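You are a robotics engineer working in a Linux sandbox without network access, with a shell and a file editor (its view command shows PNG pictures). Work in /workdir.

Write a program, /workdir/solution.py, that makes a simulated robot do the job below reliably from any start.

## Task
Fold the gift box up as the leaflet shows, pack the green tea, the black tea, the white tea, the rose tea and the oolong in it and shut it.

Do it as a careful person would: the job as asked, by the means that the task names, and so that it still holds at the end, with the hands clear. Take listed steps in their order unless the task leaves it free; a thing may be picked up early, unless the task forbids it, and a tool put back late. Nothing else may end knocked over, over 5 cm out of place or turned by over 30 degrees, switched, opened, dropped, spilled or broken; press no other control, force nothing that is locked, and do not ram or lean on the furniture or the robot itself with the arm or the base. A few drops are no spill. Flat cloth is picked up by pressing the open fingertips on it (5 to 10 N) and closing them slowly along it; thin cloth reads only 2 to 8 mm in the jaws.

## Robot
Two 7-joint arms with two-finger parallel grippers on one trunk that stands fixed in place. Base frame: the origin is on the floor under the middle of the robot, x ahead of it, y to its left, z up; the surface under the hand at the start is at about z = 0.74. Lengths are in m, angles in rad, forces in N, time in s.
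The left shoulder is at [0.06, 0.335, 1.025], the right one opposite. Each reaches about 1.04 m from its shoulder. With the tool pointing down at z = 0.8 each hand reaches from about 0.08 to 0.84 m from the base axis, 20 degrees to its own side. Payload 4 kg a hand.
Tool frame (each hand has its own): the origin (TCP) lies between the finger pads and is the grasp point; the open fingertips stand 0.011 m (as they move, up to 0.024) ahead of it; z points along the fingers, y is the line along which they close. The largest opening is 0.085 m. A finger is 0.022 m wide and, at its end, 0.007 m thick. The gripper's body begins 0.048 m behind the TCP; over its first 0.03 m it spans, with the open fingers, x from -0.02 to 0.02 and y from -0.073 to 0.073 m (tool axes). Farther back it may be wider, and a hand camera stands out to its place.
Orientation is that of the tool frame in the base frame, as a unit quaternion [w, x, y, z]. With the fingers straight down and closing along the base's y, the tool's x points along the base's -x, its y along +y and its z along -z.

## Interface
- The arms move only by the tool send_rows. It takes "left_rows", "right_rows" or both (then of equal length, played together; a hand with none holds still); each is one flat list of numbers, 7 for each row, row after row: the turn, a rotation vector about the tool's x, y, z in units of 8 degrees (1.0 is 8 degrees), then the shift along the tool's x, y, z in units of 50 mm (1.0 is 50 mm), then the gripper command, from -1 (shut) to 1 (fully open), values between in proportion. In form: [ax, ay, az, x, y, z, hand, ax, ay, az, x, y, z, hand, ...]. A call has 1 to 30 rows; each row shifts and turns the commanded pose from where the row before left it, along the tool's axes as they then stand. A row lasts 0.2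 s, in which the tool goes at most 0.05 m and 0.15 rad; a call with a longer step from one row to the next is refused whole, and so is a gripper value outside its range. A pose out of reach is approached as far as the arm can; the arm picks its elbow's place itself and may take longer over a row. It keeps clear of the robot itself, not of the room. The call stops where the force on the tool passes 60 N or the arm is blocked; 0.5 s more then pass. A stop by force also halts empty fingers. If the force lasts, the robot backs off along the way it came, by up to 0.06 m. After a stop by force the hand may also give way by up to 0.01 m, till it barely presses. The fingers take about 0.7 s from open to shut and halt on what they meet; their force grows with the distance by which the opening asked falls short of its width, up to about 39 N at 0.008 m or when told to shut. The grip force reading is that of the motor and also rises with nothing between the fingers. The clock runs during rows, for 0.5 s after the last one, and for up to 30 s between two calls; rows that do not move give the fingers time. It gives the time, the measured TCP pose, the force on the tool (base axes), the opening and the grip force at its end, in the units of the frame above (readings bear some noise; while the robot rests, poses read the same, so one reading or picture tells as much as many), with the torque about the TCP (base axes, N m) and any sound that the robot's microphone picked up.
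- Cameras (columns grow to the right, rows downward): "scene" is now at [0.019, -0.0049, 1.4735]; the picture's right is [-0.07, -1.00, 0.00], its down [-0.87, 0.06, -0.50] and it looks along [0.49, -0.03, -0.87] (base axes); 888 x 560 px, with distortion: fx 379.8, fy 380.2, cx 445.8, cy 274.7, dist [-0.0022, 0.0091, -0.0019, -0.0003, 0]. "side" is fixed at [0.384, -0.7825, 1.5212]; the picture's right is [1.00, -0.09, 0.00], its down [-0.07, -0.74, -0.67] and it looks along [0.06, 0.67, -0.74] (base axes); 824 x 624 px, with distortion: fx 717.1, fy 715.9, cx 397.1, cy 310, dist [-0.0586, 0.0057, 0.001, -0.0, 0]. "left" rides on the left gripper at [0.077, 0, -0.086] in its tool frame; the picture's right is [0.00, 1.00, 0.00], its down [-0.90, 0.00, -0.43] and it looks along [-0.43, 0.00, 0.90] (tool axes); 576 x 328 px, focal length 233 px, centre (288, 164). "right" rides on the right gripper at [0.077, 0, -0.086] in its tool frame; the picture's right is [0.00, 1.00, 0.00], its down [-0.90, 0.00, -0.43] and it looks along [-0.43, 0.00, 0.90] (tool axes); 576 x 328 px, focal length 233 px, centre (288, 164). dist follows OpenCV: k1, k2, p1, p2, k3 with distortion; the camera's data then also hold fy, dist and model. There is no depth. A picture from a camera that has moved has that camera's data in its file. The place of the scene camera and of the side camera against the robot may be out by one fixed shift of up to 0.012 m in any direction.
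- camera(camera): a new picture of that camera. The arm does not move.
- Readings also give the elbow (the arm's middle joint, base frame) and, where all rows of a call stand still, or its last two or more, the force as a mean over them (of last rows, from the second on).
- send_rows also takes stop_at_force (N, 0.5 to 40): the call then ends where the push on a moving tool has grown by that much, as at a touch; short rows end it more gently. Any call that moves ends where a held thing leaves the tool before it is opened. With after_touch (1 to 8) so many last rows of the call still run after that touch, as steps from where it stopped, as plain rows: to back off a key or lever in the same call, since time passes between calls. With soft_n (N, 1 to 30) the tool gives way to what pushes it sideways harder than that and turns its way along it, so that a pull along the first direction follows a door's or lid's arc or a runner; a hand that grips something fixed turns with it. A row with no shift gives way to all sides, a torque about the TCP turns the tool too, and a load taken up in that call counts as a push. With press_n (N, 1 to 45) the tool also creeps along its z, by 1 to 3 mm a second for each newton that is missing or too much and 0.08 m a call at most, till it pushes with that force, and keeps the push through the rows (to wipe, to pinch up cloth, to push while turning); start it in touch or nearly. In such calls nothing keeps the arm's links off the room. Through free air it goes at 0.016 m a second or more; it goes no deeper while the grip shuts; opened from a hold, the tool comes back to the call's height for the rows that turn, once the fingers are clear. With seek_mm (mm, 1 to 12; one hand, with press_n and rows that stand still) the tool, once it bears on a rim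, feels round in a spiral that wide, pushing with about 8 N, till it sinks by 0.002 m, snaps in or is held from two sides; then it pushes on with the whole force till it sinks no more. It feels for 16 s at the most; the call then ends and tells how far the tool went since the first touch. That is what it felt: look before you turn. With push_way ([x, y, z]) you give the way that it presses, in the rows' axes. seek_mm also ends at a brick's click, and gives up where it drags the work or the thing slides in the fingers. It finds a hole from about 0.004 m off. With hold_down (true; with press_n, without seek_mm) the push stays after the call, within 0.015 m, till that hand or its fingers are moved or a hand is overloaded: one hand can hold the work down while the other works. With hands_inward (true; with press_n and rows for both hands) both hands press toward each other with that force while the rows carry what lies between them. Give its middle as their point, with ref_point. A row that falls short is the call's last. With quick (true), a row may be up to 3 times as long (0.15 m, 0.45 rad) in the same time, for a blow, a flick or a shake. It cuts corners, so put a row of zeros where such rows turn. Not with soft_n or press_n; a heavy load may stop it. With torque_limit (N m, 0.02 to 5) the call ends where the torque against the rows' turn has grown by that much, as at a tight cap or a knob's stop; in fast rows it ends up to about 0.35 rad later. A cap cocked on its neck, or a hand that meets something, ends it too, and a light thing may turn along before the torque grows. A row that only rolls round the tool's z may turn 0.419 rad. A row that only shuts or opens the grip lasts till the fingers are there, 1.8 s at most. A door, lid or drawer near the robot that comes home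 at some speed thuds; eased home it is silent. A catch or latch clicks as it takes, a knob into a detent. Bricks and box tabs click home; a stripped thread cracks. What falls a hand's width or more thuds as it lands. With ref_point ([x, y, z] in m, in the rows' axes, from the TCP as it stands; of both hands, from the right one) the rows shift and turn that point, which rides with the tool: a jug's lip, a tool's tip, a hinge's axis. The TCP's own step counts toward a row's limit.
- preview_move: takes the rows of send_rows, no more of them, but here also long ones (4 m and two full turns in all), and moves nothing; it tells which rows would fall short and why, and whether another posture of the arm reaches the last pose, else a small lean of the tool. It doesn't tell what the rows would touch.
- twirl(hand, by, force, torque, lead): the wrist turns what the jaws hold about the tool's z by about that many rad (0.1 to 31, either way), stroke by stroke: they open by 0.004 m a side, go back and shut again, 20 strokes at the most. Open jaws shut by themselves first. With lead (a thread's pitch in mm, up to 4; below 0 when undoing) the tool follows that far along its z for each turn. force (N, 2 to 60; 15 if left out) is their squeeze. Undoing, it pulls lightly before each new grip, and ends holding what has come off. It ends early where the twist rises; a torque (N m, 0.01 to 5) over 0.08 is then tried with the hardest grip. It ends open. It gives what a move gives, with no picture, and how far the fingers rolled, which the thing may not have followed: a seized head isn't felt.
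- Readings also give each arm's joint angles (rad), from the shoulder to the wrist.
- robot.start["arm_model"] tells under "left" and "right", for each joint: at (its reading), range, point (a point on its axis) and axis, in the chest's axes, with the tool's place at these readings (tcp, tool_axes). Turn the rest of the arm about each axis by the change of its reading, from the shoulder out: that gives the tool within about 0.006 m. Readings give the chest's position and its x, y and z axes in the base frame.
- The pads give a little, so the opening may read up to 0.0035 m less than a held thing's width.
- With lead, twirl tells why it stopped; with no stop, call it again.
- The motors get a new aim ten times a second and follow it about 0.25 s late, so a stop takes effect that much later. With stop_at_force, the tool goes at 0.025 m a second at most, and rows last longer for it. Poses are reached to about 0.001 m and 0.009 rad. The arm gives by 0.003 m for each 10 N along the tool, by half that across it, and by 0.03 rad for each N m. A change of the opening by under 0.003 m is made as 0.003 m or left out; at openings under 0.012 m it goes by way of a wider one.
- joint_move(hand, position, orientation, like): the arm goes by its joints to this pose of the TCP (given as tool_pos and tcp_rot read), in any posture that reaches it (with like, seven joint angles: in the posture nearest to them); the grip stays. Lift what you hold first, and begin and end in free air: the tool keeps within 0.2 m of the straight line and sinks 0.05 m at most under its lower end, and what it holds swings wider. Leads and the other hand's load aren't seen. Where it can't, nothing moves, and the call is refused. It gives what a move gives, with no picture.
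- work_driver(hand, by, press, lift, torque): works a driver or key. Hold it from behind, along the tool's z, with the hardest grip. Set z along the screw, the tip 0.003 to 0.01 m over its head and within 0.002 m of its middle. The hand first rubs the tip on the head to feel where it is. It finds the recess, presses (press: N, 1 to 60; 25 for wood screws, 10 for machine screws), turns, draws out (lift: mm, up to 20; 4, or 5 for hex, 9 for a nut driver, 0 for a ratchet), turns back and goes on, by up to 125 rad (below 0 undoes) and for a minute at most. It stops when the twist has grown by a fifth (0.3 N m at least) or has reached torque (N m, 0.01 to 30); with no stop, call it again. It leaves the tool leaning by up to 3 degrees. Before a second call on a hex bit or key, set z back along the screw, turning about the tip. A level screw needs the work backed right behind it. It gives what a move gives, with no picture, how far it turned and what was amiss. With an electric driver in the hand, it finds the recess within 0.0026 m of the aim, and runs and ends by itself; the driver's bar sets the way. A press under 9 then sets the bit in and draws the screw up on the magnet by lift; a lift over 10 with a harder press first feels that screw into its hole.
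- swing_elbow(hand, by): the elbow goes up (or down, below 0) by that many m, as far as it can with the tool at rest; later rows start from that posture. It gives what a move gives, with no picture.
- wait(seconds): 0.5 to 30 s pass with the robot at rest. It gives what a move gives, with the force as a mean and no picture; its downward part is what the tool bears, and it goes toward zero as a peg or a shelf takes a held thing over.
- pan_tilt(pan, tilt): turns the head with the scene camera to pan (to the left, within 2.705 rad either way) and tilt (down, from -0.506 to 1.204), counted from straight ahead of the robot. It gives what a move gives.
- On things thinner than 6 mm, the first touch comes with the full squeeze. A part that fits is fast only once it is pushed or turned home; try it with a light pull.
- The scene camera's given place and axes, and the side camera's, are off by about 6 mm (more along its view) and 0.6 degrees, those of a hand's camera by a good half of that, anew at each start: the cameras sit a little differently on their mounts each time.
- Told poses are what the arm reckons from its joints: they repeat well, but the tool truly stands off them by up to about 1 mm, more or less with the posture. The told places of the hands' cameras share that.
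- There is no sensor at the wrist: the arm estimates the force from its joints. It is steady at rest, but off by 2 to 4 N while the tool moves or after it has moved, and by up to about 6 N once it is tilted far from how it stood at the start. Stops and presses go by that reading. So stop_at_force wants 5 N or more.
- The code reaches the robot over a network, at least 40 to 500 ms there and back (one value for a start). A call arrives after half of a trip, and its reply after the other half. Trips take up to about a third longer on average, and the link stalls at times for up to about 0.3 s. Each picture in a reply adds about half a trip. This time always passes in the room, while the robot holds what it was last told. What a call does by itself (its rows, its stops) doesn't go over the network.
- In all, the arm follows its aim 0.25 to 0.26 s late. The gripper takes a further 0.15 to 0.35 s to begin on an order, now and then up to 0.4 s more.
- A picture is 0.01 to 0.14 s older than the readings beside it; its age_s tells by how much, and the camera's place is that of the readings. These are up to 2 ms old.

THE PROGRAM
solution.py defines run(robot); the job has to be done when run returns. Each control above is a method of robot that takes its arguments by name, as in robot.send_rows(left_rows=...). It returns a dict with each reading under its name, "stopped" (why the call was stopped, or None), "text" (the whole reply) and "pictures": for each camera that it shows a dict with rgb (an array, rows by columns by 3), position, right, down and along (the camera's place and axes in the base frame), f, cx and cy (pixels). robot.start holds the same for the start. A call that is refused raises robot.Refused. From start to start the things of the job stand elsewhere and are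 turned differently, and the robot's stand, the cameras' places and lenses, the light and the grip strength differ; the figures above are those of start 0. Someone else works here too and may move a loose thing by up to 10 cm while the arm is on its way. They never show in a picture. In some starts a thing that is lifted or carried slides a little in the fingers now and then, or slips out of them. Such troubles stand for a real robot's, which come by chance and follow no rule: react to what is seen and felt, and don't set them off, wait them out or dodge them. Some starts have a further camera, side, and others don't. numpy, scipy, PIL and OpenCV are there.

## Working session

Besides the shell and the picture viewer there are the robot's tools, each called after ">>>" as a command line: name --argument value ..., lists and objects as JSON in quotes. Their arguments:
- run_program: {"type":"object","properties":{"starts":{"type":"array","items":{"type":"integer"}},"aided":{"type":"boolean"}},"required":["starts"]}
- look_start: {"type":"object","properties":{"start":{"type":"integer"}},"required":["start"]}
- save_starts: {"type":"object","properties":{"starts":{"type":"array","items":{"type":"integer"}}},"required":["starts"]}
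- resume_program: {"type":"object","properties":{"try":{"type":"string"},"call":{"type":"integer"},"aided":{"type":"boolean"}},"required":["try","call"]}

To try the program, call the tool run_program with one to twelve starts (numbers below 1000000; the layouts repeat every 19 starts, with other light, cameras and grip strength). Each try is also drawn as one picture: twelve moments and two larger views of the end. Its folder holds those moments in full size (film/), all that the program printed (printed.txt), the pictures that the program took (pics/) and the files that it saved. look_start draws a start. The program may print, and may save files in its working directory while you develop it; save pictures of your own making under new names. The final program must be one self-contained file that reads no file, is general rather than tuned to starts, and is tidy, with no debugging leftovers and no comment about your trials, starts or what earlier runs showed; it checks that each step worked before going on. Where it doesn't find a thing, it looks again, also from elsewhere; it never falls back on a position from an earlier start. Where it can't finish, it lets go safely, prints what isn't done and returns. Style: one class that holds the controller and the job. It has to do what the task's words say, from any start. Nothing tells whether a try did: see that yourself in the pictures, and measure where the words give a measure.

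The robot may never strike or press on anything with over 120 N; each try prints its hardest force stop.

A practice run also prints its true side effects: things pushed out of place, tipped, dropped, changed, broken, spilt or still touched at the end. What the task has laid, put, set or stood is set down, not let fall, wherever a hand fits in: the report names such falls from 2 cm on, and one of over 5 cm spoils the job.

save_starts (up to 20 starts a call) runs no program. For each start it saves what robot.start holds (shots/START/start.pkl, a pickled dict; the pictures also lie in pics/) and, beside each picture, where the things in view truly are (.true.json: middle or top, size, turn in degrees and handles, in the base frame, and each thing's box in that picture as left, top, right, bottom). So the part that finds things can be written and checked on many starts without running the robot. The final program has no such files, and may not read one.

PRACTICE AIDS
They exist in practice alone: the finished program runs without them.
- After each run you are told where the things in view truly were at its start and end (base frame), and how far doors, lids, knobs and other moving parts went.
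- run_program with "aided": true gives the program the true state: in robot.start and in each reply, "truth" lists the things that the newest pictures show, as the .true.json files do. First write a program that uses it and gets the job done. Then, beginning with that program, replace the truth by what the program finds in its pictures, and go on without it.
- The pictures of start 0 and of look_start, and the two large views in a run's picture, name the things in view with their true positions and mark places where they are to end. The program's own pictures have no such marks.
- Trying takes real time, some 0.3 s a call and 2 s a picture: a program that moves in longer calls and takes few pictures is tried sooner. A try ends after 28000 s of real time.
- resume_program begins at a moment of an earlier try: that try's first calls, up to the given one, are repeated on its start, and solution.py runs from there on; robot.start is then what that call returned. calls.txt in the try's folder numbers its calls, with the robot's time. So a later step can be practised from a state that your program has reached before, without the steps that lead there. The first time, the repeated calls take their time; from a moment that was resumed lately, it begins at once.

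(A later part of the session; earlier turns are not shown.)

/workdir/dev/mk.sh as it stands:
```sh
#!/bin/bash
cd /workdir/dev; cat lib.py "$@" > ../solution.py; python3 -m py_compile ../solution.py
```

```bash
cd /workdir && ls v && wc -l v/*.py && cat v/mk.sh && cat v/fold.py
```

```text
aid.py
aid0.py
bak079
drop.py
ed.py
fold.py
head.py
job.py
look.py
mk.sh
motion.py
off.py
proto.py
res.py
sab.py
see.py
see0.py
skew.py
sol_076.py
sol_085.py
sol_087.py
sol_090.py
t1.py
t10.py
t11.py
t12.py
t13.py
t14.py
t15.py
t16.py
t17.py
t18.py
t19.py
t2.py
t20.py
t21.py
t3.py
t4.py
t5.py
t6.py
t7.py
t8.py
t9.py
tea.py
    89 v/aid.py
    73 v/aid0.py
    16 v/drop.py
     4 v/ed.py
   308 v/fold.py
   159 v/head.py
   118 v/job.py
   139 v/look.py
   151 v/motion.py
    28 v/off.py
    42 v/proto.py
     4 v/res.py
    10 v/sab.py
   314 v/see.py
    38 v/see0.py
    12 v/skew.py
  1275 v/sol_076.py
  1375 v/sol_085.py
  1378 v/sol_087.py
  1387 v/sol_090.py
    39 v/t1.py
    15 v/t10.py
     3 v/t11.py
     6 v/t12.py
     6 v/t13.py
     9 v/t14.py
    27 v/t15.py
    14 v/t16.py
    16 v/t17.py
    15 v/t18.py
    14 v/t19.py
    54 v/t2.py
    13 v/t20.py
    15 v/t21.py
    31 v/t3.py
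    10 v/t4.py
     9 v/t5.py
    21 v/t6.py
    16 v/t7.py
     6 v/t8.py
    18 v/t9.py
   198 v/tea.py
  7475 total
#!/bin/bash
cd /workdir/v; cat head.py motion.py ${SEE:-see.py} look.py fold.py tea.py job.py "$@" > ../solution.py; python3 -m py_compile ../solution.py
    # ------------------------------------------------------------------ folding

    def crease(self, u, v, outward, camera):
        """Makers of waypoints in the upright plane across a crease that lies on the table: out is
        the distance beyond the crease, and tilt leans the hand's top outward."""
        normal = yawed(outward)[:, 0]

        def spot(out, up):
            return np.array([u, v, up]) + out * normal

        def rot(tilt):
            return hand_down(camera, tilt, outward)

        def pad(out, up, tilt, opening=OPEN, rows=1):
            offset = (0, np.sign(rot(tilt)[:, 1] @ normal) * opening / 2, 0)
            return self.at(spot(out, up), rot(tilt), opening, rows, offset)

        def tip(out, up, tilt, rows=1):
            return self.at(spot(out, up), rot(tilt), 0, rows)

        def ball(angle, radius, tilt, depth=0, rows=1):
            centre = spot(*on_panel(angle, radius, HALF + TIP_RADIUS - depth))
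            return self.ball_at(centre, rot(tilt), rows)

        return SimpleNamespace(pad=pad, tip=tip, ball=ball)

    def catch_edge(self, hand, crease, width, preload):
        """Set the outer finger of the open jaws on the table and its pad against a panel's edge."""
        self.go(hand, crease.pad(width + 7, 5, 5, rows=2), crease.pad(width + 7, -2, 5, rows=2),
                crease.pad(width - preload, -2, 5, rows=3), step=30)

    def fold_over(self, hand, panel, u, v, width, top, preload):
        """Fold a side or a wing so far inward that it springs back to upright."""
        side, holder = SIGN[hand], OTHER[hand]
        crease = self.crease(u, side * v, 90 * side, 180)
        hold = (u, -25 * side if "wing" in panel else -5 * side)
        lean = hand_down(180, 28, -90 * side)
        flat = self.angle[panel] < 22
        self.begin({holder: self.at((*hold, 70), lean),
                    hand: crease.pad(width + 7, 60, 5) if flat else crease.tip(width + 14, 60, 30)})
        self.hold_down(holder, *hold, lean, 42, (0, 7 * side))
        if flat:
            self.catch_edge(hand, crease, width, preload)
            self.go(hand, *(crease.pad(*on_panel(a, width - preload * min(1, (100 - a) / 60)), 5 + a / 4)
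                            for a in np.linspace(10, 76, 7)))
            self.go(hand, crease.pad(width + 5, 24, 25), crease.pad(width + 12, 42, 30),
                    crease.tip(width + 14, 42, 30, 4))
        lever = 0.7 * width
        self.go(hand, crease.tip(width + 10, 3, 30, 2), crease.tip(width - 2, 3, 30))
        self.go(hand, *(crease.ball(a, lever, 30, 2.8) for a in np.linspace(45, top, 8)),
                crease.ball(top, lever, 30, 2.8, rows=20))
        self.go(hand, *(crease.ball(a, lever, 30) for a in np.linspace(top - 15, 65, 5)),
                crease.tip(30, 65, 10))

    def fold_side(self, hand, attempt):
        self.fold_over(hand, hand + " side", 0, 91.5, 43, 158, 14 + 2 * attempt)

    def fold_wing(self, hand, attempt):
        self.fold_over(hand, hand + " wing", 212, 86.6, 34.4, 156 + 6 * attempt, 17 + 2 * attempt)

    def fold_ears(self, hand, attempt):
        """Sweep both ears of a side inward and pinch each back against the side, so that it
        springs to square; then set the side upright."""
        side, holder = SIGN[hand], OTHER[hand]
        lean, down = hand_down(180, 28, -90 * side), hand_down()
        ends = [end for end, name in ((-1, " front ear"), (1, " back ear"))
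                if not self.ear_is_in(hand + name)]

        def jaws(end, u, v, z, opening=40, rows=1):
            point = (end * (78.3 + u), side * (v + opening / 2), z)
            return self.at(point, down, opening, rows)

        self.begin({holder: self.at((0, -5 * side, 70), lean),
                    hand: jaws(ends[0] if ends else 1, 36, 145, 60)})
        self.hold_down(holder, 0, -5 * side, lean, 25)
        pinch = 14 - attempt
        for end in ends:
            self.go(hand, jaws(end, 36, 145, 60))
            self.go(hand, *(jaws(end, *point) for point in (
                (36, 145, 22), (37, 120, 22), (38, 100, 9), (36, 75, 9), (28, 66, 9), (-22, 66, 12))), step=20)
            self.go(hand, *(jaws(end, -22, 92 - gap, 14, gap, rows)
                            for gap, rows in ((30, 2), (20, 2), (pinch, 14))))
            self.go(hand, jaws(end, -22, 66, 14, rows=3), jaws(end, 5, 66, 20), jaws(end, 22, 66, 22),
                    jaws(end, 22, 66, 60), step=20)
        tilted = hand_down(180, 15, 90 * side)
        self.go(hand, *(self.at((0, side * v, z), tilted, rows=rows) for v, z, rows in (
            (120, 62, 1), (120, 30, 1), (95, 30, 3), (95, 30, 2), (120, 30, 1), (120, 62, 1))))

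    def on_front(self, angles, radius, v, rot, depth=0, rows=1):
        """Waypoint with the shut fingertips on the outer face of the inner wall, given the angles
        of the front wall, the wall top and the inner wall."""
        point = np.array([-81.5, HALF])
        for total, length in zip(np.cumsum(angles), (43, 6.7, radius)):
            c, s = cos_sin(total)
            point += length * np.array([-c, s])
        point -= (HALF + TIP_RADIUS - depth) * np.array([s, c])
        return self.ball_at((point[0], v, point[1]), rot, rows)

    def crease_front(self, attempt):
        """Bend the inner wall up while the front wall lies flat, so that it stands as a hook."""
        lean = hand_down(270, 35, 0)
        crease = self.crease(-124.5, 0, 180, 90)
        width, preload = 46.5, 9 + 2 * attempt
        self.begin({"left": self.at((0, 0, 65), lean), "right": crease.pad(width + 7, 60, 5)})
        self.hold_down("left", 0, 0, lean, 38, (-5, 0))
        self.catch_edge("right", crease, width, preload)
        self.go("right", *(crease.pad(*on_panel(a, width - preload), min(5, 10 - a / 4))
                           for a in (10, 20, 30, 40, 50, 55)))
        self.go("right", crease.pad(width + 5, 22, 10), crease.pad(width + 18, 30, 20),
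                crease.tip(width + 20, 34, 20, 4))
        self.go("left", self.at((0, 0, 30), lean), self.at((-102, 0, 70), lean))
        self.hold_down("left", -102, 0, lean, 30)

        def rot(bend):
            return hand_down(90, 27 + 0.11 * bend, 180)

        def push(bend, depth, rows):
            return self.on_front((0, bend, 15), 35.5 - bend / 10, 0, rot(bend), depth, rows)

        self.go("right", self.ball_at((-185, 0, 9), hand_down(90, 20, 180)),
                self.ball_at((-165, 0, 9), rot(10), 2))
        self.go("right", *(push(bend, 3.9, 2) for bend in (25, 45, 65, 85, 100)), push(100, 3.9, 3))
        self.go("right", *(push(bend, 0, 1) for bend in (80, 60, 35)), crease.tip(55, 20, 22),
                crease.tip(60, 70, 20))
        self.go("left", self.at((-102, 0, 30), lean), self.at((-60, 0, 70), lean))

    def roll_front(self, attempt):
        """Raise the front wall with the right hand and roll the inner wall over the ears with the
        left; then the right pinches the two walls together and the left presses the tabs home."""
        lean, roller, presser = hand_down(270, 35, 0), hand_down(270, 40, 0), hand_down(180, 45, 90)
        crease = self.crease(-81.5, -30, 180, 90)
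        self.begin({"left": self.at((0, 10, 65), lean), "right": crease.pad(92, 70, 25)})
        self.hold_down("left", 15, 0, lean, 30, (-3, 0))
        raised = self.angle["front wall"]
        if raised < 20:
            self.go("right", crease.pad(86, 35, 33, rows=2), crease.pad(68, 14, 33, rows=2),
                    crease.pad(56, 4.5, 33, rows=2), crease.pad(50, 3.3, 33, rows=2),
                    crease.pad(45, 1.5, 33, rows=2), crease.pad(40, 1, 33, rows=2))
            if np.linalg.norm(self.measured("right")[0] - self.aim["right"][0]) > 16:
                raise RuntimeError("the finger does not get under the front wall")
        else:
            out, up = on_panel(raised - 15, 39)
            self.go("right", crease.pad(out + 40, up + 40, 36), crease.pad(out + 12, up, 36, rows=2))
        self.go("right", *(crease.pad(*on_panel(a, radius), 33 + 0.12 * a, rows=3) for a, radius in (
            (12, 39), (25, 38), (40, 37), (55, 36), (70, 36), (87, 36)) if a > raised - 15))

        def outer(*stages):
            for stage in stages:
                self.go("right", crease.pad(*stage))

        def press(z, rows=1):
            return self.ball_at((-78, 72, z + TIP_RADIUS), presser, rows)

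        outer((0.5, 36, 45, 40, 6), (0.5, 36, 35, 37, 2), (0.5, 36, 25, 36, 2), (0.5, 35, 14, 35, 2))
        self.go("left", self.at((5, 15, 50), lean), self.on_front((87, 88, 15), 28, 15, roller, -14),
                self.on_front((87, 88, 15), 28, 15, roller, 4.4, 3))
        outer((1, 35, 5, 55, 3))
        for bend, depth in ((30, 3.3), (45, 3.9), (58, 4.4)):
            self.go("left", self.on_front((90, 92, bend), 28, 15, roller, depth, 2))
        outer((3, 35, 0, 50, 2), (3, 4.5, 0, 50, 4), (2, 4.5, 0, 36, 2), (1.5, 4.5, 0, 28, 2), (1.5, 5, 0, 24, 2))
        self.go("left", self.ball_at((-30, 15, 35), roller, 2), self.ball_at((-15, 25, 70), lean),
                self.ball_at((0, 100, 75), presser), press(62))
        self.clicks = 0
        outer((1.5, 6, 0, 20, 2))
        self.pinch_front(crease)
        outer((1.5, 3, 0, 5, 3))
        self.go("left", press(54))
        for z in (39, 34, 30):
            self.go("left", press(z, 4))
            for gap in (10, 5):     # easing the pinch lets the inner wall slip down
                if self.clicks < 2:
                    outer((1.5, 3, 0, gap, 5))
            if self.clicks >= 2:
                break
        self.locked = self.clicks >= 2
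        outer((3, 3, 0, 14, 4))
        self.go("left", press(40, 2))
        outer((30, 6, 0, 75, 5), (30, 65, 0, 75, 2))
        self.go("left", press(70, 3))

    def pinch_front(self, crease):
        """Squeeze the inner wall against the front wall low down, again and again till its tabs have
        scraped over the floor to their slots."""
        place, rot, _, _ = crease.pad(1.5, 7, 0, 9.5)
        for _ in range(6):
            self.go("right", (place, rot, 0, 10))
            if self.opening("right") < 11.5:
                return
            self.go("right", (place, rot, self.opening("right") + 4, 3))
        raise RuntimeError("the inner wall does not come down")

    def lock_front(self, attempt):
        """Pinch a front wall together whose tabs have not clicked, and press it home."""
        crease = self.crease(-81.5, -30, 180, 90)
        self.begin({"right": crease.pad(12, 70, 0, 50)})
        self.go("right", crease.pad(12, 5, 0, 50), crease.pad(3, 5, 0, 36, 3), step=20)
        self.pinch_front(crease)
        self.go("right", crease.pad(9, 7, 0, 24, 4), crease.pad(9, 70, 0, 24))
        self.press_front(attempt)

    def press_front(self, attempt):
        """Press on the top of the front wall, and feel that it has gone all the way down."""
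        down = hand_down()
        self.begin({"right": self.at((-78, 0, 70), down)})
        self.go("right", self.at((-78, 0, 52), down), self.at((-78, 0, 32 - 4 * attempt), down, rows=8))
        self.locked = self.measured("right")[0][2] - finger_length(0) < TABLE + 47.5
        self.go("right", self.at((-78, 0, 70), down, rows=2))

    def drag_tray(self):
        """Take the front wall in the right hand and slide the tray to its place."""
        down = hand_down(90)
        self.begin({"right": self.at((-78, 0, 70), down, 40)})
        self.go("right", self.at((-78, 0, 25), down, 40), self.at((-78, 0, 25), down, 7, 5), step=25)
        self.pose, self.locked = self.place.copy(), False
        self.go("right", self.at((-78, 0, 25), down, 7, 4), step=20)
        self.go("right", self.at((-78, 0, 25), down, 40, 4), self.at((-78, 0, 80), down, 40))

    def fold_flap(self, attempt):
        """Fold the lid's flap in only so far that it stays springy: its spring holds the lid shut."""
        lean = hand_down(180, 25, 180)
        crease = self.crease(278, 0, 0, 90)
        width, preload = 33, 17 + 2 * attempt
        self.begin({"left": self.at((160, 0, 70), lean), "right": crease.pad(width + 8, 70, 5)})
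        self.hold_down("left", 160, 0, lean, 42, (7, 0))
        self.catch_edge("right", crease, width + 1, preload + 1)
        self.go("right", *(crease.pad(*on_panel(a, width - preload * min(1, (130 - a) / 90)), 5)
                           for a in np.linspace(10, 76, 7)))
        self.go("right", *(crease.pad(*on_panel(a, width - 6), 5, rows=rows)
                           for a, rows in ((90, 1), (105, 1), (120, 1), (120, 15))))
        self.go("right", crease.pad(15, 24, 5), crease.pad(32, 24, 5), crease.pad(32, 70, 5))

    def raise_back(self, attempt):
        """Hold the tray by its front wall and swing the back wall up by the lid's flap."""
        grip, lean = np.array([-78, 48, 27.0]), hand_down(270, 40, 90)
        back = -lean[:, 2]

        def by_flap(wall, pull, opening=0, up=0, out=0, rows=1):
            c, s = cos_sin(wall)
            crease = np.array([81.5, 0, HALF]) + (196.5 + pull) * np.array([c, 0, s])
            tilt = turn((0, 1, 0), -0.48 * wall)
            return self.at(crease + tilt @ (out, 0, 12 + up), tilt @ hand_down(90), opening, rows)

        start = max(0, self.angle["back wall"] + 0.78 * self.angle["lid"])
        self.begin({"left": self.at(grip + 70 * back, lean, 30), "right": by_flap(start, 0, 50, 90, 7)})
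        self.go("left", self.at(grip, lean, 30), self.at(grip, lean, 7, 4), step=30)
        self.place[0] = PACK_X
        self.pose, self.locked = self.place.copy(), False
        self.move({"left": [self.at(grip, lean, 7, 4)], "right": [by_flap(start, 0, 50, 60, 7, 4)]}, step=20)
        self.go("right", by_flap(start, 0, 50, out=7), by_flap(start, 0, rows=5), step=30)
        self.go("right", *(by_flap(wall, 4) for wall in (start, *range(10, 91, 10), 98, 107) if wall >= start))
        self.go("right", self.still("right", 3))
        self.go("right", *(by_flap(wall, 2) for wall in range(95, 54, -10)), by_flap(48, 1),
                by_flap(48, 1, 40, rows=4), by_flap(48, 1, 40, 50))
        self.go("left", self.at(grip, lean, 20, 4), self.at(grip + 110 * back, lean, 20))

    def shut_lid(self, attempt):
        """Draw the lid down with the rear finger of the open right hand while the front finger
        tucks the flap in; the left hand keeps the tray from sliding, first in front, then behind."""
        front_rot = turn((1, 0, 0), -25) @ hand_down(180, 26, 180)
        round_rot, back_rot = hand_down(180, 10, 90), hand_down(180, 35, 90)
        stop = np.array([-83.5, 10, 22]) + 11 * front_rot[:, 0]

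        def on_lid(wall, lid, distance):
            c, s = cos_sin(wall + lid)
            return (np.array([81.5, 0]) + on_panel(wall, 43, 0)
                    + distance * np.array([c, s]) + HALF * np.array([s, -c]))

        def rear(point, tilt, opening, rows=1):
            return self.at((point[0], -15, point[1]), hand_down(90, tilt, 180), opening, rows,
                           offset=(0, opening / 2, 0))

        def behind_lid(wall, lid, gap=0, up=0):
            point = on_lid(wall, lid, 154.5) - (0, 24) if wall + lid < 92 else on_lid(wall, lid, 130)
            return rear(point + (gap, up), 0, 66)

        def clamp(ajar, flap, press, rows):
            out, up = on_panel(flap, 20)
            out += 153.5 - 129
            return rear(on_lid(90, 90 - ajar, 129 - press), np.degrees(np.arctan2(up, out)) - ajar,
                        np.hypot(out, up), rows)

        wall, lid = self.angle["back wall"], self.angle["lid"] + 2
        high = behind_lid(wall, lid, 18, 70)
        self.approach({"right": (high[0] + (0, -190, 0), *high[1:])})
        self.begin({"left": self.at(stop + (-10, 0, 60), front_rot), "right": high})
        self.move({"left": [self.at(stop + (-6, 0, 0), front_rot), self.at(stop, front_rot)],
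                   "right": [behind_lid(wall, lid, 18)]})
        self.go("right", *(behind_lid(a, lid) for a in np.linspace(wall, max(wall, 80), 6)))
        self.go("right", *(behind_lid(90, max(a, lid - 5)) for a in (5, 12, 20, 28, 36)))
        self.go("right", *(rear(on_lid(90, max(a, lid - 5), 131), 0, 58) for a in (44, 52, 60)))
        self.go("left", self.at(stop + (-15, 10, 4), front_rot),
                self.at((-125, 60, 30), turn((1, 0, 0), -15) @ hand_down(180, 12, 180)),
                self.at((-110, 140, 50), round_rot))
        self.move({"right": [rear(on_lid(90, 68, 131), 0, 58, 3)],
                   "left": [self.at((105, 150, 70), round_rot)]})
        self.go("left", self.at((105, -10, 70), back_rot), self.at((103, -10, 26), back_rot),
                self.at((94, -10, 26), back_rot, rows=2))
        self.go("right", rear(on_lid(90, 73, 129), 8, 58, 2), clamp(17, 45, 0, 3))
        self.move({"right": [clamp(17, a, 4.5 * (a - 60) / 43, 2) for a in (60, 75, 90, 103)],
                   "left": [self.at((89.5, -10, 26), back_rot, rows=8)]})
        self.go("right", *(clamp(ajar, 103, 4.5, 2) for ajar in (14, 11, 9)))
        for ajar in (7, 5, 3, 1, 0):
            point = on_lid(90, 90 - ajar, 126.8 - 0.2 * ajar)
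            self.move({"right": [rear(point, np.degrees(np.arcsin((point[1] - 48.5) / 31)), 31, 2)],
                       "left": [self.at((94 - 0.75 * max(ajar - 3, 0), -10, 26), back_rot, rows=2)]})
        self.go("right", self.still("right", 3), rear((-45, 60), 0, 31, 4), rear((-45, 110), 0, 31))
        self.go("left", self.at((110, -10, 26), back_rot, rows=3), self.at((110, 60, 110), back_rot))
```

```bash
cd /workdir && cat v/head.py v/motion.py
```

```text
"""Fold the gift box up from its flat blank, pack the five teas in it and shut it.

Lengths are in mm and angles in degrees.  The box frame has its origin on the table under the
middle of the box's floor, with u toward the lid, v to the left and z up.  A pose of the box or
of a tea is (x, y, yaw) in the base frame.
"""
import re
from collections import namedtuple
from contextlib import suppress
from functools import partial
from math import dist
from types import SimpleNamespace

import cv2
import numpy as np
from scipy.spatial.transform import Rotation, Slerp

HANDS = ("left", "right")
SIGN = {"left": 1, "right": -1}
OTHER = {"left": "right", "right": "left"}
SHOULDER = {hand: np.array([60.0, 335 * SIGN[hand], 1025]) for hand in HANDS}
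WRIST = 305             # from the TCP back to the wrist
REACH = (260, 712)      # how near to its shoulder, and how far from it, a wrist can go
POSTURE = {"left": (-1.0, 0.9, -1.1, 1.9, -0.3, 0.9, 1.9),     # rad; joints of a parked arm, elbow out
           "right": (-1.3, 1.3, -1.5, 1.7, 0.3, 1.2, 1.4)}
OPEN = 85               # widest opening of the jaws
TIP_RADIUS = 6          # the shut fingertips are round across the jaws
TABLE = 740.0
HALF = 1.4              # half the card's thickness; the creases lie at this height

HEAD_TILT = 1.05        # rad; shows the whole table
BOX_Y = -55.0           # the box is worked on to the right of the camera's pole
FLAP_X = 378.0          # from here the right hand reaches the far edge of the lid's flap
PACK_X = 420.0          # here both hands have room to pack the box and to shut it

# Colour of each tea's carton against its label: log brightness, log red/green, log blue/green.
TEAS = {"green tea": (-0.33, -0.3, -0.3), "black tea": (-1.1, 0.0, 0.02), "white tea": (0.05, -0.02, 0.0),
        "rose tea": (-0.17, 0.22, 0.08), "oolong": (-0.4, 0.4, -0.7)}
TINT_WEIGHT = np.float32((0.6, 1.5, 1))
TEA_WIDTH, TEA_HEIGHT = 44, 17
TEA_RIM = np.array([(u, v, TEA_HEIGHT) for u in range(-22, 23, 11) for v in range(-22, 23, 11)
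                    if 22 in (abs(u), abs(v))], float)
# How a tea may lie: the height of its top, and half the sides of the rectangles that show on it.
LIES = {"face up": (TEA_HEIGHT, [(22, 22), (9, 19)]), "face down": (TEA_HEIGHT, [(22, 22)]),
        "on edge": (TEA_WIDTH, [(8.5, 22)])}
Tea = namedtuple("Tea", "x y yaw lie score")
FAINT, SURE = 0.25, 0.75    # scores of a tea's match: the least that counts, and one that ends a search
SLOTS = ((35, 53), (35, -53), (-29, 53), (-29, -53), (3, 0))    # (u, v) of the teas in the box


def across(half):
    """Outline that is symmetric about the u axis, from its left half."""
    return half + [(u, -v) for u, v in half[::-1]]


# Panels of the blank: the panel each hangs on, and its convex outline (u, v) when flat.
# The edge from the last corner back to the first lies on its crease.
PANELS = {
    "floor": (None, across([(-81.5, 91.5), (81.5, 91.5)])),
    "front wall": ("floor", across([(-81.5, 92), (-124.5, 92)])),
    "wall top": ("front wall", across([(-124.5, 88.7), (-131.2, 88.7)])),
    "inner wall": ("wall top", across([(-131.2, 88.7), (-172.1, 85.9)])),
    "back wall": ("floor", across([(81.5, 91), (124.5, 91)])),
    "lid": ("back wall", across([(124.5, 86.6), (278, 86.6)])),
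    "flap": ("lid", across([(278, 82.5), (313.3, 70.3)])),
}
for _hand in HANDS:
    for _name, _parent, _outline in (
            ("side", "floor", [(-78.3, 91.5), (-78.3, 134.5), (78.3, 134.5), (78.3, 91.5)]),
            ("front ear", _hand + " side",
             [(-78.3, 94), (-133.7, 94), (-133.7, 122.6), (-113.6, 132.6), (-78.3, 132.6)]),
            ("back ear", _hand + " side",
             [(78.3, 94), (129.2, 94), (129.2, 122.6), (109.2, 132.6), (78.3, 132.6)]),
            ("wing", "lid", [(131, 86.6), (134.4, 96.6), (141.2, 104.7), (153.1, 113.3),
                             (170, 122), (258.3, 122), (272.2, 86.6)])):
        PANELS[f"{_hand} {_name}"] = (_parent, [(u, v * SIGN[_hand]) for u, v in _outline])
LID = list(PANELS).index("lid")
LID_PRINT = np.array([(201 + 70 * np.cos(a), 70 * np.sin(a), 0) for a in np.arange(16) * np.pi / 8])
BLANK_MIDDLE = 64       # u of the flat blank's centre of area
WING_GRIP = (215, 122)  # (u, v) on the blank's edge; the wings stay flat the longest
EDGE_GRIPS = ((64, 134.5), (0, 134.5), (-60, 134.5), (-152, 87.3), WING_GRIP)

# What the pictures are fitted with: the box's pose, the angle at each panel's crease, and the turn
# and shift by which each camera sits off its told place.
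CAMERAS = ("scene", "left", "right")
UNKNOWNS = ["x", "y", "yaw", *PANELS, *(f"{camera} {k}" for camera in CAMERAS for k in range(6))]
POSE, ANGLES, MOUNTS = slice(0, 3), slice(3, 3 + len(PANELS)), slice(3 + len(PANELS), None)
MOUNT_PLAY = np.array([0.6] * 3 + [8, 8, 12] + ([0.35] * 3 + [3.5] * 3) * 2)
CUT = 255               # label of what is not red in a drawing of the box: cut edges and print


def cos_sin(angle):
    return np.cos(np.radians(angle)), np.sin(np.radians(angle))


def turn(axis, angle):
    """Rotation matrix about a unit axis."""
    return Rotation.from_rotvec(np.radians(angle) * np.asarray(axis, float)).as_matrix()


def yawed(angle):
    c, s = cos_sin(angle)
    return np.array([[c, -s, 0], [s, c, 0], [0, 0, 1]])


def wrapped(angle, period=360):
    return (angle + period / 2) % period - period / 2


def hand_down(camera=180, tilt=0, toward=0):
    """Orientation of a hand that points down, with its camera at one azimuth and its top tilted
    toward another."""
    return turn(yawed(toward)[:, 1], tilt) @ yawed(camera) @ np.diag([1, -1, -1])


def finger_length(opening):
    """How far the fingertips stand ahead of the TCP."""
    return np.sqrt(57.5 ** 2 - (opening / 2 - 5.7) ** 2) - 32.8


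def on_panel(angle, radius, off=HALF):
    """(out, up) from a crease on the table to a point of a panel raised by that angle; off is
    counted from the middle of the card toward its outer face."""
    c, s = cos_sin(angle)
    return radius * c + off * s, HALF + radius * s - off * c


def placed(pose, points):
    """Base-frame place of points given in the frame of a pose."""
    return np.asarray(points, float) @ yawed(pose[2]).T + [pose[0], pose[1], TABLE]


def seen_from(pose, points):
    """Base-frame points in the frame of a pose."""
    return (np.asarray(points, float) - [pose[0], pose[1], TABLE]) @ yawed(pose[2])


class GiftBoxJob:
    """Controller for both arms and the cameras, and the job itself."""

    def __init__(self, robot):
        self.robot = robot
        self.reply = robot.start
        self.aim = {hand: (*self.measured(hand), OPEN) for hand in HANDS}
        self.carrying = False
        self.pose = np.zeros(3)                     # of the box
        self.place = np.array([0, BOX_Y, 0])        # where the step in hand needs the box
        self.angle = dict.fromkeys(PANELS, 0.0)     # of each panel at its crease
        self.teas = {}                              # pose of each tea
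        self.dropped = {}                           # where each tea that may have tumbled left the hand
        self.labels = [[] for _ in CAMERAS]         # colours of the teas' labels as each camera saw them
        self.empty = []                             # places where a close look showed no tea
        self.table_edge = None
        self.doubted = None                         # pose of the box that a close look called in doubt
        self.clicks = 0
        self.locked = False                         # whether the front wall is known to be pressed home
        self.mounts = np.zeros((len(CAMERAS), 6))
        self.rim = self.trace_rim()

    # ------------------------------------------------------------------ moving

    def measured(self, hand):
        w, x, y, z = self.reply[hand + "_tcp_rot"]
        return (1000 * np.array(self.reply[hand + "_tool_pos"]),
                Rotation.from_quat([x, y, z, w]).as_matrix())

    def opening(self, hand):
        return 1000 * self.reply[hand + "_grip_width"]

    def force(self, hand):
        """Force on the hand, in the axes of the box."""
        return np.array(self.reply[hand + "_force"]) @ yawed(self.pose[2])

    def at(self, point, rot, opening=0, rows=1, offset=(0, 0, 0), frame=None):
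        """Waypoint that puts the middle of the fingertips, or a point offset from it in the
        tool's axes, at a point of the box frame (or of another one)."""
        frame = self.pose if frame is None else frame
        rot = yawed(frame[2]) @ rot
        lead = np.array([0, 0, finger_length(opening)]) + offset
        return placed(frame, point) - rot @ lead, rot, opening, rows

    def ball_at(self, centre, rot, rows=1):
        """Waypoint for the centre of the shut fingertips' rounding."""
        return self.at(centre, rot, 0, rows, offset=(0, 0, -TIP_RADIUS))

    def still(self, hand, seconds):
        return (*self.aim[hand], round(seconds / 0.2))

    def plan(self, hand, way, step):
        """Rows that lead through the waypoints, each with the aim at which it ends."""
        place, rot, _ = self.aim[hand]
        rows = []
        for goal, goal_rot, opening, least in way:
            spin = Rotation.from_matrix(rot.T @ goal_rot).as_rotvec(degrees=True)
            count = int(np.ceil(max(least, np.linalg.norm(goal - place) / step,
                                    np.linalg.norm(spin) / 8) - 1e-6))
            shift = (goal - place) / count
            for _ in range(count):
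                row = [*(spin / count / 8), *(shift @ rot / 50), 2 * opening / OPEN - 1]
                place = place + shift
                rot = rot @ Rotation.from_rotvec(spin / count, degrees=True).as_matrix()
                rows.append((row, (place, rot, opening)))
        return rows

    def move(self, ways, step=45):
        """Play the waypoints of one or both hands; raises RuntimeError if they fall short."""
        plans = {hand: self.plan(hand, way, step) for hand, way in ways.items()}
        length = max(map(len, plans.values()))
        for rows in plans.values():
            row, aim = rows[-1]
            rows += [([0] * 6 + row[6:], aim)] * (length - len(rows))
        for first in range(0, length, 30):
            self.reply = self.robot.send_rows(**{
                hand + "_rows": [float(x) for row, _ in rows[first:first + 30] for x in row]
                for hand, rows in plans.items()})
            why = self.reply["stopped"]
            self.clicks += str(self.reply.get("heard")).count("click")
            if not why and "out of reach" not in self.reply["text"]:
                for hand, rows in plans.items():
                    self.aim[hand] = rows[first:first + 30][-1][1]
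                continue
            row = re.search(r"row (\d+)", why or "")
            index = min(first + (int(row.group(1)) - 1 if row else 0), length - 1)
            rest = {hand: [(*aim, 1) for _, aim in plans[hand][index:]] if hand in plans
                    else [self.still(hand, 0.2)] for hand in HANDS}
            for hand in HANDS if why else plans:
                self.aim[hand] = (*self.measured(hand), rest[hand][0][2])
            if why and "left the tool" in why and not self.carrying:
                return self.move(rest, step)    # only a panel has slid off a finger
            raise RuntimeError(why or "a pose is out of reach")

    def go(self, hand, *way, step=45):
        self.move({hand: way}, step)

    def swing(self, hand, goal):
        """Waypoints to a goal in free air: the wrist turns the way that it has room for, and passes
        in front of its shoulder."""
        def azimuth(rot):
            middle = 180 + 135 * SIGN[hand]
            upright = Rotation.align_vectors([[0, 0, -1]], [rot[:, 2]])[0].as_matrix() @ rot
            return middle + wrapped(np.degrees(np.arctan2(upright[1, 0], upright[0, 0])) - middle)

        place, rot, _ = self.aim[hand]
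        start, end = azimuth(rot), azimuth(goal[1])
        rots = [rot, goal[1]] if abs(end - start) < 120 else [rot, hand_down((start + end) / 2), goal[1]]
        turns = Slerp(np.linspace(0, 1, len(rots)), Rotation.from_matrix(rots))
        way = []
        for part in (0.25, 0.5, 0.75):
            spot, rot = place + part * (goal[0] - place), turns(part).as_matrix()
            while np.linalg.norm(spot - WRIST * rot[:, 2] - SHOULDER[hand]) < REACH[0] + 10:
                spot[0] += 5
            way.append((spot, rot, goal[2], 1))
        return way + [goal]

    def approach(self, goals):
        """Bring hands through free air to the waypoints from which their work begins."""
        self.move({hand: self.swing(hand, goal) for hand, goal in goals.items()})

    @staticmethod
    def parked(hand):
        """Waypoint high at the hand's own side, from where its camera looks at the box."""
        side = SIGN[hand]
        return np.array([450, BOX_Y + 275 * side, 960]), hand_down(180 + 90 * side, 58, 90 * side), OPEN, 1

    def park(self):
        rises = {}
        for hand, (place, rot, opening) in self.aim.items():
            if place[2] < TABLE + 130:
                rises[hand] = [(np.array([*place[:2], TABLE + 130]), rot, opening, 1)]
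        if rises:
            with suppress(RuntimeError):    # a stretched arm rises only part of the way
                self.move(rises)
        with suppress(RuntimeError):        # a twisted arm gets there only by its joints
            self.approach({hand: self.parked(hand) for hand in HANDS})
        for hand in HANDS:
            if self.is_twisted(hand) or dist(self.aim[hand][0], self.parked(hand)[0]) > 10:
                self.park_by_joints(hand)

    def is_twisted(self, hand):
        """Whether a free arm has its elbow inward or its wrist flipped over."""
        return np.abs(np.subtract(self.reply[hand + "_joint angles"], POSTURE[hand])).max() > 1.8

    def park_by_joints(self, hand):
        place, rot, _, _ = self.parked(hand)
        x, y, z, w = Rotation.from_matrix(rot).as_quat().tolist()
        with suppress(self.robot.Refused):
            self.reply = self.robot.joint_move(hand=hand, position=(place / 1000).tolist(),
                                               orientation=[w, x, y, z], like=list(POSTURE[hand]))
            self.aim[hand] = (*self.measured(hand), OPEN)

    def back_off(self):
        """After a move has fallen short, let go and draw both hands back along their fingers."""
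        for hand in HANDS:
            place, rot = self.measured(hand)
            opening = min(OPEN, self.opening(hand) + 15)
            with suppress(RuntimeError):
                self.go(hand, (place, rot, opening, 4), (place - 60 * rot[:, 2], rot, opening, 3))

    def hold_down(self, hand, u, v, rot, force, shove=(0, 0)):
        """Press the card on the table with the shut fingertips, with a set sideways force too."""
        self.go(hand, self.at((u, v, 8), rot), self.at((u, v, 8), rot), step=25)
        free = self.force(hand)
        point = np.array([u, v, 4.3 - force / 2.4])
        for attempt in range(4):
            self.go(hand, self.at(point, rot, rows=1 if attempt else 3))
            excess = self.force(hand) - free - (-shove[0], -shove[1], force)
            if np.abs(excess).max() < 3:
                break
            point += np.clip(excess / (1.5, 1.5, 2.3), -6, 6)
```

```bash
cd /workdir && cat v/job.py v/look.py
```

```text
    # ------------------------------------------------------------------ the job

    def ear_is_in(self, name):
        return self.angle[name] > 84

    def is_in_place(self):
        return (np.abs(self.pose - self.place + (4, 0, 0)) < (12, 9, 5)).all()

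    def is_shut(self):
        return self.angle["back wall"] + self.angle["lid"] > 176

    def clear_way(self, path):
        """Set aside the teas that are in the way of the folding; tells whether there were any."""
        if self.angle["back wall"] > 30:
            return False
        for name in self.dropped.keys() - self.teas.keys():
            self.search_tea(name)
        names = [name for name, tea in self.teas.items() if self.in_the_way(tea, path)]
        for name in sorted(names, key=lambda name: -abs(self.in_box_frame(self.teas[name])[1])):
            self.set_aside(name, path)
            self.park()
        return bool(names)

    def put_in_place(self, attempt):
        path = self.slide_path()
        if self.clear_way(path):
            return
        if self.angle["front wall"] > 80:
            self.drag_tray()
        else:
            self.slide_blank(path)

    def step(self, what, done, act, expected, tries=3):
        """Repeat an action till a look shows its result, with the box in its place and no tea in
        the way; expected holds the angles that the action should give."""
        attempt = 0
        for _ in range(tries + 7):
            if done() or attempt == tries:
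                break
            folded = {}
            try:
                if not self.is_in_place():
                    self.put_in_place(attempt)
                elif not self.clear_way([self.pose]):
                    folded = expected
                    act(attempt)
            except LookupError as trouble:
                print(f"{what}: {trouble}")
                folded = {}
            except (RuntimeError, self.robot.Refused) as trouble:
                print(f"{what}: {trouble}")
                self.back_off()
            attempt += folded is expected
            self.look(folded)
        if not done():
            raise RuntimeError(f"could not {what}")

    def lay_out(self):
        """Find the things, and slide the blank to where both hands reach all its panels."""
        self.survey()
        self.place[0] = np.clip(self.table_edge + 162, 412, 460)
        self.step("slide the blank into place", self.is_in_place, self.put_in_place, {})
        self.calibrate()

    def fold_tray(self):
        angle = self.angle
        for hand in ("right", "left"):
            self.step(f"fold the {hand} side up", lambda: angle[hand + " side"] > 72,
                      lambda attempt: self.fold_side(hand, attempt),
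                      {hand + " side": 88, hand + " front ear": -20, hand + " back ear": -20})
        for hand in HANDS:
            ears = (hand + " front ear", hand + " back ear")
            self.step(f"fold the {hand} ears in", lambda: all(map(self.ear_is_in, ears)),
                      lambda attempt: self.fold_ears(hand, attempt), dict.fromkeys((hand + " side", *ears), 90))
        front = ("front wall", "wall top", "inner wall")
        self.step("bend the inner wall", lambda: angle["wall top"] + angle["inner wall"] > 45, self.crease_front,
                  dict(zip(front, (0, 25, 35))))
        self.step("roll the inner wall over", lambda: angle["front wall"] > 80, self.roll_front,
                  dict.fromkeys(front, 90))
        angle.update({"wall top": 90, "inner wall": 90})
        self.step("lock the front wall", lambda: self.locked, self.lock_front, {})

    def fold_lid(self):
        angle = self.angle
        for hand in ("right", "left"):
            self.step(f"fold the {hand} wing in", lambda: angle[hand + " wing"] > 80,
                      lambda attempt: self.fold_wing(hand, attempt), {hand + " wing": 87})
        self.place[0] = FLAP_X
        self.step("fold the flap in", lambda: angle["flap"] > 48, self.fold_flap, {"flap": 60}, 4)
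        self.step("raise the back wall", lambda: angle["back wall"] > 30, self.raise_back,
                  {"back wall": 41, "lid": 6, "flap": 60})
        self.place[0] = PACK_X
        self.step("press the front wall home", lambda: self.locked, self.press_front, {})

    def pack(self):
        """Pack the teas, and go through them once more in case one has shifted meanwhile."""
        for name in 2 * list(TEAS):
            self.step(f"pack the {name}", lambda: self.is_packed(name),
                      lambda attempt: self.pack_tea(name), {}, 8)

    def shut(self):
        self.step("shut the lid", self.is_shut, self.shut_lid, {"back wall": 88, "lid": 92, "flap": 90})

    def run(self):
        stages = {"laying the blank out": self.lay_out, "folding the tray": self.fold_tray,
                  "folding the lid": self.fold_lid, "packing the teas": self.pack, "shutting the box": self.shut}
        for index, stage in enumerate(stages.values()):
            try:
                stage()
            except (RuntimeError, self.robot.Refused) as trouble:
                print(f"Stopped: {trouble}. Not done: {', '.join(list(stages)[index:])}.")
                self.back_off()
                return
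        print("The box is folded, packed and shut.")


def run(robot):
    GiftBoxJob(robot).run()
    # ------------------------------------------------------------------ looking

    def spread(self, place, panels=(), mounts=0):
        """How far each unknown may be off: the box's place, the panels just folded, the mounts."""
        angles = [10 if name in panels else 1.5 if abs(angle) > 5 else 0.3 for name, angle in self.angle.items()]
        return np.concatenate([(place, place, place / 3), angles, mounts * MOUNT_PLAY])

    def view_from_above(self, hand, x, y, camera):
        """Picture of the table round a point, taken by a hand from as near over it as it gets."""
        place, rot = np.array([x, y, TABLE + 215]) + 30 * yawed(camera)[:, 0], hand_down(camera)
        while np.linalg.norm(place - WRIST * rot[:, 2] - SHOULDER[hand]) > REACH[1]:
            place[:2] += (SHOULDER[hand] - place)[:2] / 100
        self.approach({hand: (place, rot, OPEN, 1), OTHER[hand]: self.parked(OTHER[hand])})
        return self.take(hand)

    def fit_mounts(self, views):
        state = self.scan_pose([view for view in views if view.index], self.state(), 30)
        state, share = self.refine(views, state, self.spread(20, mounts=1), (16, 10, 6, 3, 2, 2))
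        if share > 0.6:
            self.adopt(state)
        return share > 0.6

    def calibrate(self):
        """Look at the flat blank from several sides, to tell its place from how the cameras sit."""
        for _ in range(3):
            middle = placed(self.pose, (BLANK_MIDDLE, 0, 0))[:2]
            views = [self.view_from_above(hand, *middle, 180 + SIGN[hand] * aside)
                     for hand in HANDS for aside in (10, 110)]
            self.park()
            if self.fit_mounts(views + [self.take(camera) for camera in CAMERAS]):
                return
            self.search_blank()
        raise RuntimeError("the blank does not look as it should")

    def search_blank(self):
        for pan in (0, 0.5, -0.5):
            self.robot.pan_tilt(pan=pan, tilt=HEAD_TILT)
            state = self.find_blank(self.take("scene"))
            if pan:
                self.robot.pan_tilt(pan=0, tilt=HEAD_TILT)
            if state is not None:
                return self.adopt(state)
        raise RuntimeError("the blank is not in view")

    def survey(self):
        for hand in filter(self.is_twisted, HANDS):
            self.park_by_joints(hand)
        self.park()
        self.search_blank()
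        self.calibrate()
        view = self.take("scene")
        self.table_edge = self.find_table_edge(view)
        self.teas = self.teas_on_table(view)

    def teas_on_table(self, view):
        return self.find_teas(view, (self.table_edge - 30, -540), (530, 1080), 3, 15)

    def scan_pose(self, views, state, reach, count=21):
        for index, span in enumerate((reach, reach, reach / 3)):
            state = self.scan(views, state, UNKNOWNS[index], state[index] + np.linspace(-span, span, count))
        return state

    def fit_box(self, views, expected):
        """Fit the box to pictures, given the angles that the panels just folded should have; it is
        sought in ever wider bounds till the pictures bear it out."""
        before, after = self.state(), self.state()
        after[[UNKNOWNS.index(name) for name in expected]] = list(expected.values())
        fits = []
        for reach in (0, 30, 150):
            for state in (after, before) if expected else (before,):
                for scale in (1, 1 / 3):
                    if reach:
                        state = self.scan_pose(views, state, reach * scale)
                    for name in expected:
                        state = self.scan(views, state, name, np.arange(-48, 135, 6))
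                state, share = self.refine(views, state, self.spread(5, expected))
                fits.append((self.overlap(views, state), share, state))
            _, share, state = max(fits, key=lambda fit: fit[0])
            if share > 0.75:
                break
        self.adopt(state)
        return share

    def look(self, expected):
        """Park the hands and see how the box and the teas stand; hidden teas keep their places."""
        self.park()
        views = [self.take(camera) for camera in CAMERAS]
        self.fit_box(views, expected)
        self.teas.update({name: tea for name, tea in self.teas_on_table(views[0]).items()
                          if name not in self.dropped or tea.score > SURE})

    def begin(self, goals):
        """Bring the hands to where their work begins, and see that the box is still in its place."""
        self.approach(goals)
        if self.doubted is not None and np.linalg.norm(self.pose - self.doubted) < 4:
            self.doubted = None     # a second look has borne this place out
            return
        views, state = [self.take(hand) for hand in goals], self.state()
        if (self.refine(views, state, self.spread(2))[1] < 0.25
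                or self.overlap(views, self.scan_pose(views, state, 72, 19)) > 1.01 * self.overlap(views, state)):
            self.doubted = self.pose
            raise LookupError("the box seems to have moved")

    def sight_tea(self, hand, name, frame):
        """The frame of a grip, put right by what the hand sees just over the tea."""
        view, lie, teas = self.take(hand), self.teas[name].lie, []
        if lie == "face up":
            teas = [tea for tea in self.find_teas(view, np.subtract(frame[:2], 75), (150, 150), 2, 10).values()
                    if dist(tea[:2], frame[:2]) < 15]
        if name in self.dropped:
            teas.append(self.find_tumbled(view, name, frame[:2], 28))
        tea = max(teas, key=lambda tea: tea.score, default=None)
        if tea is None or tea.score < FAINT:
            self.empty.append(self.teas.pop(name)[:2])
            raise LookupError(f"the {name} is no longer there")
        if tea.lie != lie:
            self.teas[name] = tea
            raise LookupError(f"the {name} lies {tea.lie}")
        x, y, yaw = self.fit_tea(view, tea)
        return x, y, frame[2] + wrapped(yaw - frame[2], 90)

    def search_tea(self, name):
        """Look for a hidden or dropped tea with both hands in turn: over the box, then beside it."""
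        found = []
        for spots in ((self.pose[:2],) * 2, ((400, 250), (400, -300)), ((600, 200), (600, -250))):
            for hand, (x, y) in zip(HANDS, spots):
                view = self.view_from_above(hand, x, y, 180 + 90 * SIGN[hand])
                found += [self.teas_on_table(self.take("scene")).get(name),
                          self.find_teas(view, (x - 200, y - 200), (400, 400), 2, 15).get(name),
                          name in self.dropped and self.find_tumbled(view, name, self.dropped[name], 130)]
            found = [tea for tea in found if tea and tea.score > FAINT
                     and all(dist(tea[:2], other[:2]) > 25 for other in self.teas.values())]
            if any(tea.score > SURE for tea in found):
                break
        if not found:
            raise RuntimeError(f"the {name} is nowhere to be seen")
        self.teas[name] = max(found, key=lambda tea: tea.score)
        self.park()
```

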